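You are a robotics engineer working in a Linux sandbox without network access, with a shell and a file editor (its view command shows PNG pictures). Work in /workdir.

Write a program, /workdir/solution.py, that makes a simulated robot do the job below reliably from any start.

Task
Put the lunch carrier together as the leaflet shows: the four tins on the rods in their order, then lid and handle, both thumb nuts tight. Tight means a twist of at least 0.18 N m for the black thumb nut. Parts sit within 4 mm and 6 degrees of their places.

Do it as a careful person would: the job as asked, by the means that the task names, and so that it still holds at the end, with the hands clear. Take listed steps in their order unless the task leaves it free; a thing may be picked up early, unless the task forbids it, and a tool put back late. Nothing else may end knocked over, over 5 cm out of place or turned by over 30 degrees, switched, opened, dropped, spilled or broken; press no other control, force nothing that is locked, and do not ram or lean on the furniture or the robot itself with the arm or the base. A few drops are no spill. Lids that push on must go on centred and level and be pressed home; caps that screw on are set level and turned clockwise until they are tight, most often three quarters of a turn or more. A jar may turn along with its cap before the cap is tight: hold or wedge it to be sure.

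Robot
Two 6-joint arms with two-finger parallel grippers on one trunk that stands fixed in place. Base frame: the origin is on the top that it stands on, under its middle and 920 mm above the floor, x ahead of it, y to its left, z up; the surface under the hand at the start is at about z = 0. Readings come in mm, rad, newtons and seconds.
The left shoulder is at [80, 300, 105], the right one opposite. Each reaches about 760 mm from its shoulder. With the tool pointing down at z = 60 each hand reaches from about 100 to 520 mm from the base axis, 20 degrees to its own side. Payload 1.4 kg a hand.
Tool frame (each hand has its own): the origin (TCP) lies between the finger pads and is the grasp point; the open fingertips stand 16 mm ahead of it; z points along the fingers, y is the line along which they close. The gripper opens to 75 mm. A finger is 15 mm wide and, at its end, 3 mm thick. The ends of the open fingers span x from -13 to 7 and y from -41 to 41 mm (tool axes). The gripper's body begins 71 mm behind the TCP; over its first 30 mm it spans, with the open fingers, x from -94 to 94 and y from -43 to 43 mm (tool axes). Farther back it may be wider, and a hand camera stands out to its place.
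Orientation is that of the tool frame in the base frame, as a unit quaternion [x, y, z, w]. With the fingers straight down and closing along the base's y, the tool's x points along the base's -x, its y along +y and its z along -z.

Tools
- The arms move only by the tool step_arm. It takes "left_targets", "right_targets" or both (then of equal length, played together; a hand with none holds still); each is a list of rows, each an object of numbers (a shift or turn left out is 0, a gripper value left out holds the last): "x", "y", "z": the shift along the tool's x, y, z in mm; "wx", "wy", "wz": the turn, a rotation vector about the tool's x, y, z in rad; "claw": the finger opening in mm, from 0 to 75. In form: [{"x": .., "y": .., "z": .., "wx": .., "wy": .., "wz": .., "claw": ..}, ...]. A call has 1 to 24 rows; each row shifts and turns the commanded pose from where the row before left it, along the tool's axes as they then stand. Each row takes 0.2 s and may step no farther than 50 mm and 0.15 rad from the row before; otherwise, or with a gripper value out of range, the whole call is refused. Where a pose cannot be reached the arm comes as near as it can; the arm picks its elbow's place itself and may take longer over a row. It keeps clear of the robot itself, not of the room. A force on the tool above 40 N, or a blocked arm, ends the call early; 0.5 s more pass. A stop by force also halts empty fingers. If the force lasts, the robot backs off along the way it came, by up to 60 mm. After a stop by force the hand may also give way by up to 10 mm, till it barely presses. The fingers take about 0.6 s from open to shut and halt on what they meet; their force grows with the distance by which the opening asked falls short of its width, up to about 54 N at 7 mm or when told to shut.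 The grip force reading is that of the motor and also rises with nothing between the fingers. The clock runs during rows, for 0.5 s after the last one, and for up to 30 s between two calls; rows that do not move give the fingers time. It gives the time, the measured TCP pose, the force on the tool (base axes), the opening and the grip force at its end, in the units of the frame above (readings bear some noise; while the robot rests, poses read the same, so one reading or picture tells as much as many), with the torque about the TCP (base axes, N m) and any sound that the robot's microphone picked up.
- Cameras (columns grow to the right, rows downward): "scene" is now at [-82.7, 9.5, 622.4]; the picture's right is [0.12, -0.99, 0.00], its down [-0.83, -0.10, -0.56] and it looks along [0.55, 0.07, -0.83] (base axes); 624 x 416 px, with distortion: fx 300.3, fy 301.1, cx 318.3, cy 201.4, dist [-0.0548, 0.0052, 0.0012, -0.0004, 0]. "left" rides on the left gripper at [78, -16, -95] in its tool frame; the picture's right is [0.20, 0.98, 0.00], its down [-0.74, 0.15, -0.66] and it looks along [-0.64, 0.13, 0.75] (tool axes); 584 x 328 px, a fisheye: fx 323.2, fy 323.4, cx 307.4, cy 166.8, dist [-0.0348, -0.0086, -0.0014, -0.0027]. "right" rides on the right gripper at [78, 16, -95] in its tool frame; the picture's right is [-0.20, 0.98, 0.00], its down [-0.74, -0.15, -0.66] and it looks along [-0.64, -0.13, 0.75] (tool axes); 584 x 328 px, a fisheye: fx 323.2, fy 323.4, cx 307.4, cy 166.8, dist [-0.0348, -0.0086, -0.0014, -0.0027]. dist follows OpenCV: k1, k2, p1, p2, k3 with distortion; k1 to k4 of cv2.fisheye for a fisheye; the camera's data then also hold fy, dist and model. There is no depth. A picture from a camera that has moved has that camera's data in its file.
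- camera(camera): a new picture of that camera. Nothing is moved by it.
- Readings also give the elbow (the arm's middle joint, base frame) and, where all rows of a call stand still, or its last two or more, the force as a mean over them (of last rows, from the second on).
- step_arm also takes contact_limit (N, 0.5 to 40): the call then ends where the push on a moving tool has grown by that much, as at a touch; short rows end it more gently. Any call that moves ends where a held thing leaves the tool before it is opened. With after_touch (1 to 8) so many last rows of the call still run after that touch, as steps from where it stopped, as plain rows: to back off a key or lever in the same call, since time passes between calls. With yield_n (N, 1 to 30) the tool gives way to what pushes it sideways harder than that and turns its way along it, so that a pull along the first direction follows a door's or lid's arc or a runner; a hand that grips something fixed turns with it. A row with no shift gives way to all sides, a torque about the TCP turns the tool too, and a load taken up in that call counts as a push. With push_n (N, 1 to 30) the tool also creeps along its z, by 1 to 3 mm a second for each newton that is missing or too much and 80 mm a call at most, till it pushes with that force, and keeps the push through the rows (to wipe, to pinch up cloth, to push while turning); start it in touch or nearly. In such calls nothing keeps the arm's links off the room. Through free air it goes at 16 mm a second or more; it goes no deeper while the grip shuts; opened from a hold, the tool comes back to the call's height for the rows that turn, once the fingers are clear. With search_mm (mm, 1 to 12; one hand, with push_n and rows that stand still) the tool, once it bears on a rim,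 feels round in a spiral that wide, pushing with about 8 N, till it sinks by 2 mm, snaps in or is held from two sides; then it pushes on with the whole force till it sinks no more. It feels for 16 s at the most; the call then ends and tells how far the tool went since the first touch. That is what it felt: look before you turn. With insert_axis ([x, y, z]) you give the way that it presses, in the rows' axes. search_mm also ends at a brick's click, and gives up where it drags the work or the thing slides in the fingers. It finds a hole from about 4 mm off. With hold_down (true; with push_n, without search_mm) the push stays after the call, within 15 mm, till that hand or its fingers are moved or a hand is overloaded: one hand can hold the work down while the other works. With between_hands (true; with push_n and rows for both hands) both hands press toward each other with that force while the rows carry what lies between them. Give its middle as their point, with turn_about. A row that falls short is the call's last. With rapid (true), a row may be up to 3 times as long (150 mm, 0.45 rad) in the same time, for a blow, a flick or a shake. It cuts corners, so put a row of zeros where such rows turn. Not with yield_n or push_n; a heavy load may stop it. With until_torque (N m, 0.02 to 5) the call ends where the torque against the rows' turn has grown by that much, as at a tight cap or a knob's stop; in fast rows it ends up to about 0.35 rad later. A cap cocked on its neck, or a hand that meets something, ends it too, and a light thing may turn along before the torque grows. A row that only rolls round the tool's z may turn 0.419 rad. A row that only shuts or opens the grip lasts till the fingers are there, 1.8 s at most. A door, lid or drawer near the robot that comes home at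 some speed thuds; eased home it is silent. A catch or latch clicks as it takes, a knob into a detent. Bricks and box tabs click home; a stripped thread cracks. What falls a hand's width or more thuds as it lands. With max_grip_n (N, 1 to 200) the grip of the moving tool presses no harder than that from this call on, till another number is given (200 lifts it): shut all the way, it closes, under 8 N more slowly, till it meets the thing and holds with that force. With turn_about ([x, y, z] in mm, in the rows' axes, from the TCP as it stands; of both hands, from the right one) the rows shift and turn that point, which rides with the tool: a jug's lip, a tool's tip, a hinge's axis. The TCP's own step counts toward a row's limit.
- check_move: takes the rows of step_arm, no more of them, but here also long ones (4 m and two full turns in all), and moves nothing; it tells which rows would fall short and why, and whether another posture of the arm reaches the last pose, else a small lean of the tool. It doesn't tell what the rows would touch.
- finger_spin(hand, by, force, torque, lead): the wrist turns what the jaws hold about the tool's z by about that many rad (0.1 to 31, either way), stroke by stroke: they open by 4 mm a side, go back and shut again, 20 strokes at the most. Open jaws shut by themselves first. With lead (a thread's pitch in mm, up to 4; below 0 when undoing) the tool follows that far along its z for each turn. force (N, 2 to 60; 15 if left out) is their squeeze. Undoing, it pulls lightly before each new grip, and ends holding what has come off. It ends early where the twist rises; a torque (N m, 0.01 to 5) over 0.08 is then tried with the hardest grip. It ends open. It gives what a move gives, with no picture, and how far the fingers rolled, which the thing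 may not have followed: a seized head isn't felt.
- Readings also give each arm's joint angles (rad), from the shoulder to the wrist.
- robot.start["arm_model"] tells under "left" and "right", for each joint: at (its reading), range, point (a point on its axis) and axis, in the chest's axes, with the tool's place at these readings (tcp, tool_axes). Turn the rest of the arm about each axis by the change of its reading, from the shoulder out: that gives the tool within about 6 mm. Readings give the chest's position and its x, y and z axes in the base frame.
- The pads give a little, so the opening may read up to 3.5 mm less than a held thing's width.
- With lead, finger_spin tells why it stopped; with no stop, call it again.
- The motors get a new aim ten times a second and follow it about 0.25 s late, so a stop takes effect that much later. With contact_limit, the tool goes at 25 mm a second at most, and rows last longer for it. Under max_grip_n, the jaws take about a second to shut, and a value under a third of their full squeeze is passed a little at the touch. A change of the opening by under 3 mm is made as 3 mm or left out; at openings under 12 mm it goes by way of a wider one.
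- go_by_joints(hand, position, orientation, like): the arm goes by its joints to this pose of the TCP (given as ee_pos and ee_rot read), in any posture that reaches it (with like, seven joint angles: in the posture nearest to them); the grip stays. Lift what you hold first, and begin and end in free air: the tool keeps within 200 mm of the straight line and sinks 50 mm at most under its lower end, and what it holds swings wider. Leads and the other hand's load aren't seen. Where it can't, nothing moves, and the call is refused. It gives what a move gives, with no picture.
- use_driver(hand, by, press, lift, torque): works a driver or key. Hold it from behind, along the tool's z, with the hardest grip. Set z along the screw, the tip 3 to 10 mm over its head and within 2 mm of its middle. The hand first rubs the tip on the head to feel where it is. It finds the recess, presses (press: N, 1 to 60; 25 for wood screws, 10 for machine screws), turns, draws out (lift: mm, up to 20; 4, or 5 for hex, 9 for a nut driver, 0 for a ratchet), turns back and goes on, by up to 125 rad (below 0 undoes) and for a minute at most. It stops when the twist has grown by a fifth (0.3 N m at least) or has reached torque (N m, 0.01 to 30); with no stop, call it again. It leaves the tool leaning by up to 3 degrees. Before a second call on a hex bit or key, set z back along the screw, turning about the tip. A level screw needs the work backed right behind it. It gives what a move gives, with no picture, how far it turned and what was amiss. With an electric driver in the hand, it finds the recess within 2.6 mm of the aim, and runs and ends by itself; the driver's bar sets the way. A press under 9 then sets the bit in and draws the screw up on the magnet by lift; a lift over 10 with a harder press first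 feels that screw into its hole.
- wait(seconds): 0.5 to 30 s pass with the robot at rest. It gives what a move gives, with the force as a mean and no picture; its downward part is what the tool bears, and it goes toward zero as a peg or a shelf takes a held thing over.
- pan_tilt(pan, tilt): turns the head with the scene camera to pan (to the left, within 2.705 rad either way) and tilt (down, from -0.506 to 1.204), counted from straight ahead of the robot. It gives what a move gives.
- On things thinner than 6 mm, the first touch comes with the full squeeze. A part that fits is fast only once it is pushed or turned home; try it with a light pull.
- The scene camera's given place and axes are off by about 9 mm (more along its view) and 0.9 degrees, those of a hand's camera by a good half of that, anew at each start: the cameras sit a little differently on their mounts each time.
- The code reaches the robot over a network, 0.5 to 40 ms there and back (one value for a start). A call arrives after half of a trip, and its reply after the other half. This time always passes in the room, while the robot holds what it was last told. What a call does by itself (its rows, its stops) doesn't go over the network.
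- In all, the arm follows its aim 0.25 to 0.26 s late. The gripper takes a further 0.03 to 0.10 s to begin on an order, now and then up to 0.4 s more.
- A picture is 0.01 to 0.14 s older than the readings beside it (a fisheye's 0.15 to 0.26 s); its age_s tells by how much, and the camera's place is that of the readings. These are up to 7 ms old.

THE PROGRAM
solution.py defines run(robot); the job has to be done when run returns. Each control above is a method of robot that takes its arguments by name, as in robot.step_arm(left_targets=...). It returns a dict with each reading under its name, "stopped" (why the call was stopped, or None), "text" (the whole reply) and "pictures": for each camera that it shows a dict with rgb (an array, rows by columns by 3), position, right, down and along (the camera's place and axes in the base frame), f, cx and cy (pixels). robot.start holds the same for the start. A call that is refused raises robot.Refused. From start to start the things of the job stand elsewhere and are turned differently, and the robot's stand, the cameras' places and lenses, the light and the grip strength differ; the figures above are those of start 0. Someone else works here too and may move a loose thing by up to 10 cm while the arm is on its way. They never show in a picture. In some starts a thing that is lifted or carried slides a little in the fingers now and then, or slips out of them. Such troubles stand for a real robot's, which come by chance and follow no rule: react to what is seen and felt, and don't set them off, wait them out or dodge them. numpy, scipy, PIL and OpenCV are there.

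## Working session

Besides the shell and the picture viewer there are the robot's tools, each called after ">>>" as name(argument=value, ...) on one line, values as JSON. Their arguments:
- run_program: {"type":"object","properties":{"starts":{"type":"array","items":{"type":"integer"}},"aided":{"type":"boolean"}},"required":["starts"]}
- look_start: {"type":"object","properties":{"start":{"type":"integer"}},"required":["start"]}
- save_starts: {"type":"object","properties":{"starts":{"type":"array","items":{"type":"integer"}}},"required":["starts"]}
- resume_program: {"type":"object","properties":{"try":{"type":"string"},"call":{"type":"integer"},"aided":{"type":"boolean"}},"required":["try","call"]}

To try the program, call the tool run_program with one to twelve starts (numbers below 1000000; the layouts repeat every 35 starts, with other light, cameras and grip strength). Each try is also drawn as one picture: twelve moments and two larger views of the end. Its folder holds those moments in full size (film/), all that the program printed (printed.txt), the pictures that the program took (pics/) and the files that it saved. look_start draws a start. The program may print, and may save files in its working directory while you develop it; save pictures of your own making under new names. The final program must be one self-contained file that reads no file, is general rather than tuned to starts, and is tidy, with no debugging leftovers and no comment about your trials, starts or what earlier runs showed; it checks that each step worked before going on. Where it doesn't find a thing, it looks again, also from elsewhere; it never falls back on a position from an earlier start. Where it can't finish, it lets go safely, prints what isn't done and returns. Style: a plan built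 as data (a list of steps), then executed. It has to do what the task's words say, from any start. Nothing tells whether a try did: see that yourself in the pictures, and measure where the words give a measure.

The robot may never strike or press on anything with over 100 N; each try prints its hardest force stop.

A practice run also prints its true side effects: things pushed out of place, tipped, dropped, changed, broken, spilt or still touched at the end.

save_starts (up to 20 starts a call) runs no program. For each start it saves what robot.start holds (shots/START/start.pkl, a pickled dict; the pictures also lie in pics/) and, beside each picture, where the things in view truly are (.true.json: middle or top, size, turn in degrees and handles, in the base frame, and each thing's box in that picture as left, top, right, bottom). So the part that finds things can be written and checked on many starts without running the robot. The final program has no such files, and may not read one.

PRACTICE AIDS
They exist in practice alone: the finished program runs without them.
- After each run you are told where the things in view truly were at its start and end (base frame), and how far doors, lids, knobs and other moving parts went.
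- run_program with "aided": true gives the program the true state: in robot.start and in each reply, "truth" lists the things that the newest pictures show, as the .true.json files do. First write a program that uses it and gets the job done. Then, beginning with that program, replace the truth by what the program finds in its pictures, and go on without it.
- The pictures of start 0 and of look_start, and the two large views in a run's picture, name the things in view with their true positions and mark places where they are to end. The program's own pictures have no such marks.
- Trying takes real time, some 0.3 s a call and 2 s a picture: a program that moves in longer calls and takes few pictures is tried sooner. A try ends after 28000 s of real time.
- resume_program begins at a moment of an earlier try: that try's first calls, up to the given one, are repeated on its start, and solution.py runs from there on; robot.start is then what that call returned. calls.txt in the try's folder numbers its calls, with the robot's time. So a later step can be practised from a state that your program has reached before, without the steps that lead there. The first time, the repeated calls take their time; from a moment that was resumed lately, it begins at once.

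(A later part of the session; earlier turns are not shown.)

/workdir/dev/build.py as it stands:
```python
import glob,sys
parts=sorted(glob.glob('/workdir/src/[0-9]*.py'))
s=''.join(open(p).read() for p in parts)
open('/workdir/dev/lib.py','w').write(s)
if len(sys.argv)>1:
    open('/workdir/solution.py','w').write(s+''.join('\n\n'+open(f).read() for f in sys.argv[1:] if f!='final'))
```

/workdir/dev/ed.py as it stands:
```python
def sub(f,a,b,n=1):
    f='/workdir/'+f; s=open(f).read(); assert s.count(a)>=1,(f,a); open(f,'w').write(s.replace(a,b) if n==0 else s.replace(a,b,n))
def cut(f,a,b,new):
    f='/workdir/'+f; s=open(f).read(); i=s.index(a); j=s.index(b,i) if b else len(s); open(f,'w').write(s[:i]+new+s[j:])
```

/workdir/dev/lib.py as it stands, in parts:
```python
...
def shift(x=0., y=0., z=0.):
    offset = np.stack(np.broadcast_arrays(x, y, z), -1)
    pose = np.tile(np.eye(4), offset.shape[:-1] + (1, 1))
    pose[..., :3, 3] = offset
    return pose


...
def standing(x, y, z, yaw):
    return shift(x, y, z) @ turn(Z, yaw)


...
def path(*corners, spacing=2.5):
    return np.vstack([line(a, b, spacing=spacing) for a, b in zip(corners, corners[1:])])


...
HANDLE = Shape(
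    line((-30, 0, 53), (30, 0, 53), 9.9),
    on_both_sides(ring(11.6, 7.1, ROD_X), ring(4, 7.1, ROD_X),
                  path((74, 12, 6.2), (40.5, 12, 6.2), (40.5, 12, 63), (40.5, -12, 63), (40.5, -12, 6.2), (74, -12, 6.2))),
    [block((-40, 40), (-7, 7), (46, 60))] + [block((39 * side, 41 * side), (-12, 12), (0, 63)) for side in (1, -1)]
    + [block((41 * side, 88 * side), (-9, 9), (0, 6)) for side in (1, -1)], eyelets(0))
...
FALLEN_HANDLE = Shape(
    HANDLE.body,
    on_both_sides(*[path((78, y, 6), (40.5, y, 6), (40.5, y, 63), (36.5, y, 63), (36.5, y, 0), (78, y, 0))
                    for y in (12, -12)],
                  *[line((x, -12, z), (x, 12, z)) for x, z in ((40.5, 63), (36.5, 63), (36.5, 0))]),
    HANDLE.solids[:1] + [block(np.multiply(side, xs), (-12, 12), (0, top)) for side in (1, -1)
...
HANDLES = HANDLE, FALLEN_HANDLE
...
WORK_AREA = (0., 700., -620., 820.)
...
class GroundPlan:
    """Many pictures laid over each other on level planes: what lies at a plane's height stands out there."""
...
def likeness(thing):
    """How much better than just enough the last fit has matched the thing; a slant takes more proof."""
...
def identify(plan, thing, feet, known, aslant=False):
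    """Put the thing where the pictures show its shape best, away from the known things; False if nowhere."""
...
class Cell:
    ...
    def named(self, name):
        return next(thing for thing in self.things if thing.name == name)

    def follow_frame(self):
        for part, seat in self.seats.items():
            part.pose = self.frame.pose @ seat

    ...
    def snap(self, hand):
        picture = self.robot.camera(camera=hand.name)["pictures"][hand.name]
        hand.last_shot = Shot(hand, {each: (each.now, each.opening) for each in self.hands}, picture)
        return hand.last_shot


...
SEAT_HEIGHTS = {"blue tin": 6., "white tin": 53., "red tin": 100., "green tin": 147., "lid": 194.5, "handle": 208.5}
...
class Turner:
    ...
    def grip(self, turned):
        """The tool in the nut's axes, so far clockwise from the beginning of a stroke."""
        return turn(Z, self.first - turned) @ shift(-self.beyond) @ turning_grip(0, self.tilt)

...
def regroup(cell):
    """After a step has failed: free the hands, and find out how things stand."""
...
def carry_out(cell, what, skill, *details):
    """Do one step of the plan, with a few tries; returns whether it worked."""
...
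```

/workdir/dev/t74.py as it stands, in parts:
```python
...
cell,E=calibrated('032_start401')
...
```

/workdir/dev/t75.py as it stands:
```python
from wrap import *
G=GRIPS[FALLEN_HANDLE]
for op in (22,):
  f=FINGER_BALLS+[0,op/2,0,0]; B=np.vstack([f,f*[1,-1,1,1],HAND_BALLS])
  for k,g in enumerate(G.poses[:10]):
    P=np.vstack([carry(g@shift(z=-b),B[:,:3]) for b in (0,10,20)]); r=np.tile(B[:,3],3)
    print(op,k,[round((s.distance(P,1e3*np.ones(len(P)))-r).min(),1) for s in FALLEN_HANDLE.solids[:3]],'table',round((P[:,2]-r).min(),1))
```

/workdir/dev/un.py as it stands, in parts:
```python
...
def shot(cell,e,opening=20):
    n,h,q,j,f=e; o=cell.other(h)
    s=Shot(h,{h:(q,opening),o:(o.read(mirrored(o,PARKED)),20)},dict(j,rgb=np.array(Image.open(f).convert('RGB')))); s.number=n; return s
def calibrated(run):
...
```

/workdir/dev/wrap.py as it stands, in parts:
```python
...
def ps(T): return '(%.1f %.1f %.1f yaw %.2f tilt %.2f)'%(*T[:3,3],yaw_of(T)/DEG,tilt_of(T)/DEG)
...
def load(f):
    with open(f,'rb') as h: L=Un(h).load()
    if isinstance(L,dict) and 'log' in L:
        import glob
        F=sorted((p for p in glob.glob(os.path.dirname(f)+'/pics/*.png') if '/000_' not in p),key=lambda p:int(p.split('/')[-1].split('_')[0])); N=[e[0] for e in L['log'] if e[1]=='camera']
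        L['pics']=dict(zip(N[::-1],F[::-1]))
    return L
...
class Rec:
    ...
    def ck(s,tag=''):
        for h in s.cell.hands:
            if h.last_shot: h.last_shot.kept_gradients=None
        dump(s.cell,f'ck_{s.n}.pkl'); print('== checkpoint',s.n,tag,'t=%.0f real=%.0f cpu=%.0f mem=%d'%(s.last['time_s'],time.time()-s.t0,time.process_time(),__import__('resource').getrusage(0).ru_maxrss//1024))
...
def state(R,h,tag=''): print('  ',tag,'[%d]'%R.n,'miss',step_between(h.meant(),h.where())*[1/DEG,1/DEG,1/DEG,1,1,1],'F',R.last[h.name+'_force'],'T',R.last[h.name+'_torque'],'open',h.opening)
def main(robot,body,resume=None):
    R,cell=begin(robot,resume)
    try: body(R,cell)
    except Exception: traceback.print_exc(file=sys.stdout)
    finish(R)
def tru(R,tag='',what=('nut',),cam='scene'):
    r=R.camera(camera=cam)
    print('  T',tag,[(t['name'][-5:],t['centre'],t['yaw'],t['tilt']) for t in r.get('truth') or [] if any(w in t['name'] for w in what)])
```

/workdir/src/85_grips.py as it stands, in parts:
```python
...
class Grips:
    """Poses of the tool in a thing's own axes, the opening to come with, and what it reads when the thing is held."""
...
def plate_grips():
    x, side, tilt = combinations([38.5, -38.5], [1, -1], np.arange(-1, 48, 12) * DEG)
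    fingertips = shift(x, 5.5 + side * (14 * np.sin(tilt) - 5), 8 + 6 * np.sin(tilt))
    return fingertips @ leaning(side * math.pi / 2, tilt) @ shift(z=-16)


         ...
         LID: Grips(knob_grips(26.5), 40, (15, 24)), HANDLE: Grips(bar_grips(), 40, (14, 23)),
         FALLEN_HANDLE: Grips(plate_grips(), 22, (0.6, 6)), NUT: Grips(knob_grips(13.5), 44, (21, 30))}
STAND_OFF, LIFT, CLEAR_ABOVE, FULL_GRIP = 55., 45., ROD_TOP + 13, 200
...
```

```bash
cd /workdir; export OMP_NUM_THREADS=1; PYTHONPATH=dev python3 - <<'E'
from ed import *
f='src/85_grips.py'
sub(f,"6 + side * (7 * np.sin(tilt) - 6)","5.5 + side * (14 * np.sin(tilt) - 5)",1)
E
python3 dev/build.py; python3 dev/t75.py | sed 's/np.float64//g'; python3 dev/t74.py 549 610 | tail -12
cat > dev/res401.py <<'E'
from nutexp import *
def body(R,cell):
    fl,cell.things=load('/workdir/dev/st401.pkl')
    for h,f in zip(cell.hands,fl): h.flaws=f
    cell.frame=cell.named('frame')
    for n in list(SEAT_HEIGHTS)[:5]: cell.seats[cell.named(n)]=shift(z=SEAT_HEIGHTS[n])
    cell.follow_frame(); H=cell.named('handle'); H.shape=HANDLE; H.pose=standing(450,-100,4,3)
    for h in cell.hands: cell.snap(h)
    tk,lg=lib.take,lib.let_go
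    def take(cell,hand,thing,grip):
        print('take',hand.name,ps(thing.pose),thing.shape is FALLEN_HANDLE,grip[:3,3]); tk(cell,hand,thing,grip); state(R,hand,'taken'); tru(R,'taken',('handle',))
    def let_go(cell,hand,check=True):
        state(R,hand,'before letting go'); tru(R,'before',('handle',)); lg(cell,hand,check); tru(R,'left',('handle',)); R.ck('left')
    lib.take,lib.let_go=take,let_go
    regroup(cell); R.ck('regrouped')
    carry_out(cell,'handle',put_on_rods,'handle')
E
cp /tmp/st401.pkl dev/st401.pkl
cat > solution.py <<'E'
import sys; sys.path.insert(0,'/workdir/dev')
from res401 import *
def run(robot): main(robot,body)
E
sed -n 488,497p runs/032_start401/calls.txt
```

```text
22 0 [(7.7), (7.7), (4.2)] table 7.6
22 1 [(8.8), (7.8), (6.4)] table 8.1
22 2 [(8.2), (7.7), (9.8)] table 8.4
22 3 [(7.3), (7.7), (10.8)] table 8.5
22 4 [(5.1), (7.7), (10.5)] table 8.5
22 5 [(5.9), (7.7), (7.7)] table 7.6
22 6 [(9.6), (7.8), (7.3)] table 8.1
22 7 [(11.1), (7.7), (6.4)] table 8.4
22 8 [(11.6), (7.7), (4.2)] table 8.5
22 9 [(10.5), (7.7), (0.9)] table 8.5
   False [442. -93.   9.] 170 tilt 5.9 [0.25 0.19] -1.0
   False [448. -89.   7.] 174 tilt 0.0 [0.26 0.2 ] -1.0
   True [458. -71.  13.] 171 tilt 18.0 [0.58 0.64] 0.17
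   True [458. -71.  13.] 171 tilt 18.0 [0.58 0.63] 0.17
   True [458. -71.  14.] 171 tilt 18.1 [0.57 0.64] 0.16
   True [461. -68.   4.] 171 tilt 0.0 [0.58 0.39] 0.07
   True [461. -68.   0.] 171 tilt 0.0 [0.53 0.42] 0.05
cpu 45.82531404495239
True [[ -0.99  -0.16   0.01 458.26]
 [  0.15  -0.94   0.31 -71.02]
 [ -0.04   0.31   0.95  13.4 ]
 [  0.     0.     0.     1.  ]]
488 1085.7 s step_arm
489 1087.8 s step_arm
490 1091.5 s step_arm
491 1092.7 s step_arm
492 1093.4 s step_arm
493 1094.5 s step_arm
494 1097.0 s step_arm
495 1101.4 s step_arm
496 1105.6 s step_arm
497 1105.6 s camera
```

>>> resume_program(try="032_start401", call=493, aided=true)

```text
start 401: the program ran to its end; ended at 1558 s after 216 calls; force stops 0; side effects: none; picture: runs/033_start401/film.png
truly, at the start (base frame, mm): lunch carrier frame middle [403.0, 74.0, 111.0], turned -83.0 degrees; blue bean tin middle [497.0, 512.0, 30.0], turned -72.0 degrees; white rice tin middle [254.0, -279.0, 30.0], turned -101.0 degrees; red stew tin middle [290.0, 450.0, 30.0], turned -75.0 degrees; green salad tin middle [431.0, 356.0, 30.0], turned -73.0 degrees; lunch carrier lid middle [433.0, -306.0, 20.0], turned -96.0 degrees; carrying handle middle [442.0, -141.0, 36.0], turned -9.0 degrees; black thumb nut middle [306.0, -107.0, 13.0], turned 81.0 degrees; black thumb nut middle [248.0, -157.0, 13.0], turned 81.0 degrees; carrier parts tray middle [362.0, -235.0, 7.0], turned -99.0 degrees; food tin tray middle [412.0, 419.0, 7.0], turned -73.0 degrees; leaflet middle [690.0, -140.0, 133.0], turned -88.0 degrees
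truly, at the end (base frame, mm): lunch carrier frame middle [403.0, 74.0, 111.0], turned -83.0 degrees; blue bean tin middle [404.0, 73.0, 32.0], turned -83.0 degrees; white rice tin middle [404.0, 73.0, 79.0], turned -83.0 degrees; red stew tin middle [404.0, 74.0, 126.0], turned -83.0 degrees; green salad tin middle [403.0, 73.0, 173.0], turned -84.0 degrees; lunch carrier lid middle [403.0, 73.0, 210.0], turned 97.0 degrees; carrying handle middle [403.0, 74.0, 240.0], turned 98.0 degrees; black thumb nut middle [306.0, -107.0, 13.0], turned 81.0 degrees; black thumb nut middle [248.0, -157.0, 13.0], turned 81.0 degrees; carrier parts tray middle [362.0, -235.0, 7.0], turned -99.0 degrees; leaflet middle [690.0, -140.0, 133.0], turned -88.0 degrees; food tin tray middle [412.0, 419.0, 7.0], turned -73.0 degrees
[404.0, 74.0, 240.0], 98.0, 2)]
   fit#24 [213] handle (401.0 71.5 207.5 yaw -83.16 tilt 0.16) moved [-0.1 -0.1 -0.1] [-5.7 -0.6 -0.8] sup 0.50 0.75 0.65  
   fit#25 [215] handle (401.3 71.3 207.3 yaw -83.37 tilt 0.30) moved [-0.1 -0.1 -0.2] [ 0.4 -0.1  0. ] sup 0.62 0.77 0.71  
  T left [('andle', [403.0, 74.0, 240.0], 98.0, 0)]
== checkpoint 216 left t=1557 real=680 cpu=72 mem=550
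Done: handle
```

```bash
cd /workdir; cut -c1-210 runs/033_start401/printed.txt | head -70
```

```text
   fit#0 [68] carrier (400.6 72.7 0.1 yaw 96.80 tilt 0.00) moved [ 0. -0. -0.] [-0.5  0.2  0.5] sup 0.55 0.48 0.52  
   fit#1 [68] handle (452.9 -95.4 2.5 yaw 170.31 tilt 0.00) moved [ 0.   0.  -1.6] [ 2.9  4.6 -1.5] sup 0.22 0.24 0.23 NO 
   fit#2 [68] handle (454.0 -94.0 2.0 yaw 171.18 tilt 5.37) moved [ 5.3 -0.7 -0.7] [ 4.  6. -2.] sup 0.35 0.27 0.29 NO 
   fit#3 [68] first nut (301.8 -106.6 4.6 yaw 0.01 tilt 0.00) moved [0. 0. 0.] [-0.5  0.5  0.6] sup 0.80 0.78 0.80  
   fit#4 [68] second nut (243.6 -156.0 4.6 yaw 0.01 tilt 0.00) moved [0. 0. 0.] [-0.6  0.7  0.5] sup 0.82 0.79 0.82  
   fit#5 [68] tray (358.2 -235.1 -0.5 yaw 81.27 tilt 0.00) moved [0. 0. 0.] [0.3 0.3 0.3] sup 0.84 0.00 0.84  
   fit#6 [68] tray (410.2 417.8 -0.2 yaw 106.67 tilt 0.00) moved [ 0. -0.  0.] [-0.7 -0.3  0. ] sup 0.91 0.00 0.90  
== checkpoint 68 regrouped t=1228 real=185 cpu=48 mem=304
take right (457.8 -69.9 12.6 yaw 171.34 tilt 17.64) True [-38.5   11.96  23.3 ]
   fit#7 [71] handle (459.2 -75.1 14.8 yaw 170.90 tilt 17.67) moved [ 0.   0.6 -0.5] [ 1.4 -5.1  2.2] sup 0.69 0.44 0.48  
   fit#8 [74] handle (459.3 -74.6 15.0 yaw 171.19 tilt 17.70) moved [0.  0.6 0.3] [ 0.3  0.5 -0.5] sup 0.77 0.52 0.56  
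   taken [79] miss [0. 0. 0. 0. 0. 0.] F [-0.8, 0.0, 0.7] T [-0.03, -0.06, -0.06] open 3.3
  T taken [('andle', [463.0, -64.0, 22.0], -9.0, 103)]
   before letting go [87] miss [ 1.85 -0.55  0.01  1.95  6.53  6.76] F [-1.9, -4.9, 7.3] T [-0.37, -0.05, -0.04] open 3.3
  T before [('andle', [137.0, 111.0, 15.0], -23.0, 84)]
   fit#9 [92] handle (133.8 115.8 1.9 yaw 156.23 tilt 0.21) moved [ 0.1  0.2 -1.3] [1.7 8.5 1.9] sup 0.74 0.56 0.59  
   fit#10 [94] handle (134.0 115.6 2.2 yaw 156.06 tilt 0.23) moved [ 0.  -0.1 -0.2] [ 0.1 -0.5 -0.4] sup 0.76 0.55 0.58  
  T left [('andle', [138.0, 111.0, 12.0], -24.0, 90)]
== checkpoint 95 left t=1303 real=276 cpu=52 mem=304
take left (134.2 115.4 2.3 yaw 156.04 tilt 0.24) True [-38.5   -0.96  23.3 ]
   fit#11 [100] handle (135.4 110.2 1.3 yaw 159.13 tilt 0.78) moved [ 0.1 -0.8  3.1] [ 1.2 -5.2 -1.1] sup 0.48 0.53 0.52  
   fit#12 [105] handle (135.9 109.8 0.9 yaw 159.53 tilt 1.09) moved [-0.  -0.2  0.4] [ 0.2 -0.2  0.3] sup 0.53 0.50 0.50  
   taken [108] miss [0. 0. 0. 0. 0. 0.] F [4.3, -1.1, 2.4] T [0.14, 0.11, -0.08] open 3.3
  T taken [('andle', [136.0, 109.0, 12.0], -20.0, 90)]
   before letting go [118] miss [-1.52 -0.26 -0.74 -1.45 -2.08  3.65] F [-0.1, 1.0, 4.4] T [0.13, 0.0, 0.0] open 3.3
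  T before [('andle', [156.0, 71.0, 32.0], 157.0, 0)]
   fit#13 [123] handle (153.7 71.4 -0.3 yaw -22.90 tilt 0.42) moved [-0.1 -0.4  0.3] [ 0.3 -0.2 -0.3] sup 0.70 0.72 0.72  
   fit#14 [125] handle (153.7 71.5 -1.2 yaw -22.75 tilt 0.75) moved [ 0.  -0.3  0.1] [-0.2  0.1 -0.8] sup 0.71 0.71 0.71  
  T left [('andle', [156.0, 71.0, 32.0], 157.0, 0)]
== checkpoint 126 left t=1370 real=359 cpu=56 mem=304
take right (153.8 71.7 -1.6 yaw -22.72 tilt 0.76) False [ 2.   -0.   56.76]
   fit#15 [130] handle (152.9 72.6 -0.1 yaw -23.22 tilt 0.79) moved [ 0.  -0.  -0.5] [-0.8  0.9  1.6] sup 0.65 0.60 0.62  
   fit#16 [133] handle (152.9 72.9 1.0 yaw -23.31 tilt 0.86) moved [ 0.1 -0.1 -0.1] [0.  0.2 0.5] sup 0.68 0.63 0.64  
   taken [139] miss [0. 0. 0. 0. 0. 0.] F [0.6, 1.0, 0.4] T [0.01, 0.09, 0.07] open 19.1
  T taken [('andle', [156.0, 71.0, 32.0], 157.0, 0)]
   before letting go [146] miss [ 0.01  0.08 -0.45  0.27  0.05  6.24] F [0.3, -1.9, 13.5] T [-0.34, -0.07, 0.07] open 19.1
  T before [('andle', [257.0, 73.0, 32.0], 90.0, 0)]
   fit#17 [151] handle (256.2 75.2 1.4 yaw -90.52 tilt 0.24) moved [-0.2 -0.1 -0.1] [1.  0.1 1.4] sup 0.60 0.76 0.71  
   fit#18 [153] handle (256.3 75.2 1.4 yaw -90.44 tilt 0.41) moved [-0.1 -0.1  0.1] [-0.   0.  -0.4] sup 0.65 0.76 0.73  
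  T left [('andle', [257.0, 73.0, 32.0], 90.0, 0)]
== checkpoint 154 left t=1420 real=422 cpu=60 mem=342
take left (256.2 75.4 1.2 yaw -90.41 tilt 0.42) False [-1.37 -1.88 56.56]
   fit#19 [159] handle (255.2 70.8 -0.7 yaw -91.20 tilt 0.34) moved [ 0.   0.1 -0.8] [-1.  -4.6 -1.8] sup 0.68 0.76 0.73  
   fit#20 [162] handle (255.4 70.6 -1.5 yaw -91.34 tilt 0.29) moved [ 0.   0.  -0.1] [ 0.3 -0.2 -0.2] sup 0.70 0.76 0.74  
   taken [165] miss [0. 0. 0. 0. 0. 0.] F [-2.4, 3.3, -0.4] T [-0.06, -0.05, 0.02] open 19.1
  T taken [('andle', [257.0, 72.0, 32.0], 90.0, 0)]
   fit#21 [179] handle (395.8 72.7 238.6 yaw -82.67 tilt 4.06) moved [0.1 3.7 0.2] [-3.9 -0.2  3.5] sup 0.58 0.70 0.68  [-1.1  2.7 14.3 -1.1  5.1 15.4]
   fit#21 [179] frame (399.6 74.2 1.7 yaw 96.46 tilt 0.00) moved [ 0.  -0.  -0.3] [-1.   1.5  1.7] sup 0.58 0.53 0.54  
   fit#22 [188] handle (399.8 73.1 232.4 yaw -82.36 tilt 0.65) moved [0.3 0.7 1.5] [0.3 0.5 0.1] sup 0.73 0.68 0.68  [-0.1 -1.1  7.3 -0.1  3.5  7.7]
   fit#22 [188] frame (400.9 73.3 2.9 yaw 96.00 tilt 0.00) moved [ 0.   0.  -0.5] [ 1.4 -0.9  1.2] sup 0.61 0.56 0.57  
   fit#23 [202] handle (401.8 72.4 214.5 yaw -84.96 tilt 0.72) moved [-0.1  1.  -1.2] [ 0.1 -1.6 -0.4] sup 0.14 0.69 0.64  [-0.6  1.7 -7.5 -0.7 -3.3 -7.1]
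   fit#23 [202] frame (401.0 72.9 -0.2 yaw 96.83 tilt 0.00) moved [-0.  -0.   0.8] [ 0.  -0.4 -3.1] sup 0.49 0.59 0.56  
   before letting go [208] miss [-0.22 -1.6   0.15  4.31 -0.57  6.21] F [1.3, -2.9, 5.9] T [0.21, 0.13, -0.11] open 18.8
  T before [('andle', [404.0, 74.0, 240.0], 98.0, 2)]
   fit#24 [213] handle (401.0 71.5 207.5 yaw -83.16 tilt 0.16) moved [-0.1 -0.1 -0.1] [-5.7 -0.6 -0.8] sup 0.50 0.75 0.65  
   fit#25 [215] handle (401.3 71.3 207.3 yaw -83.37 tilt 0.30) moved [-0.1 -0.1 -0.2] [ 0.4 -0.1  0. ] sup 0.62 0.77 0.71  
  T left [('andle', [403.0, 74.0, 240.0], 98.0, 0)]
== checkpoint 216 left t=1557 real=680 cpu=72 mem=550
Done: handle
                                                                                                                                                                                                                  
```

View /workdir/runs/033_start401/film.png

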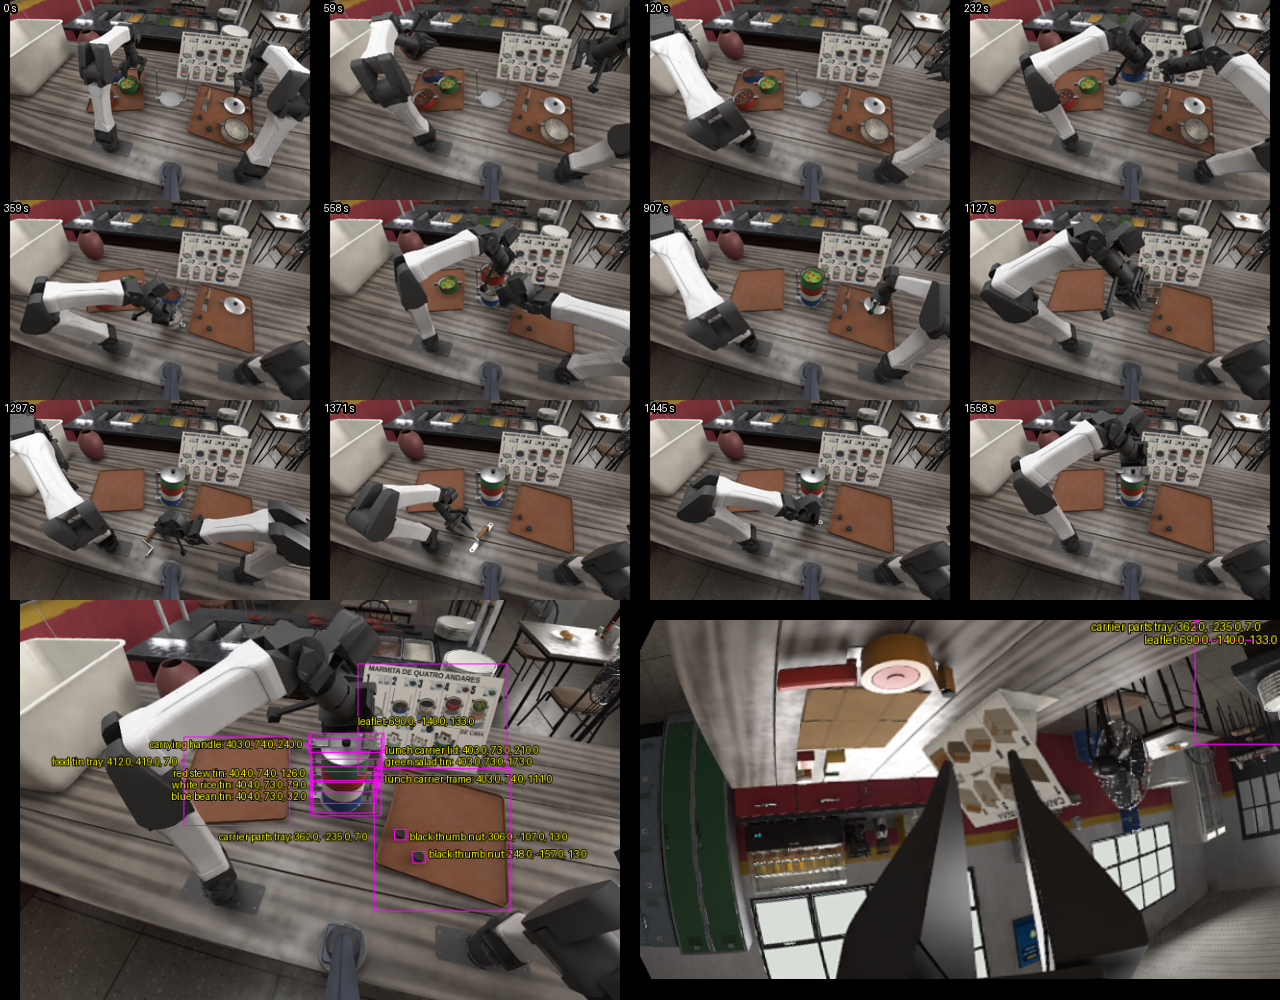

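```bash
cd /workdir; export OMP_NUM_THREADS=1; PYTHONPATH=dev python3 - <<'E'
from ed import *
sub('src/85_grips.py',"Grips(plate_grips(), 22, (0.6, 6))","Grips(plate_grips(), 22, (1.2, 8))",1)
E
python3 dev/build.py; python3 dev/build.py final; cp solution.py bak/sol_034.py; cp -r src bak/src_034
cat > dev/t77.py <<'E'
from un import *
for run in sys.argv[1:]:
    cell,E=calibrated(run)
    k=[i for i,e in enumerate(E) if e[1].name=='right'][0]; k=[i for i,e in enumerate(E) if i>k and (e[1].name=='left' or i>=k+14)][0]
    S=[shot(cell,e) for e in E[:k]]; H=cell.named('handle'); oc=lib.choose_pose
    def cp(thing,rivals):
        print(run,[(sh is FALLEN_HANDLE,round(float(max([likeness(r) for r in rivals if r.shape is sh],default=-1)),2)) for sh in HANDLES],flush=True); return oc(thing,rivals)
    lib.choose_pose=cp
    identify(GroundPlan(S,WORK_AREA),H,[4,0,10],[t for t in cell.things if t is not H],True); lib.choose_pose=oc
E
(timeout 560 python3 dev/t77.py 032_start335 032_start352 032_start389 032_start433 > /tmp/a.txt 2>&1 &  timeout 560 python3 dev/t77.py 032_start448 032_start486 032_start511 032_start549 > /tmp/b.txt 2>&1; wait); cat /tmp/a.txt /tmp/b.txt | cut -c1-200; awk 'length>124' solution.py | wc -l; python3 -m pyflakes solution.py 2>&1 | head
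```

```text
032_start335 [(False, 0.46), (True, -1.0)]
032_start352 [(False, 0.52), (True, -1.0)]
032_start389 [(False, 0.55), (True, -1.0)]
032_start433 [(False, 0.58), (True, -1.0)]
032_start448 [(False, 0.54), (True, -1.0)]
032_start486 [(False, 0.51), (True, -1.0)]
032_start511 [(False, 0.61), (True, -1.0)]
032_start549 [(False, 0.56), (True, -1.0)]
0
python3.13: No module named pyflakes
```

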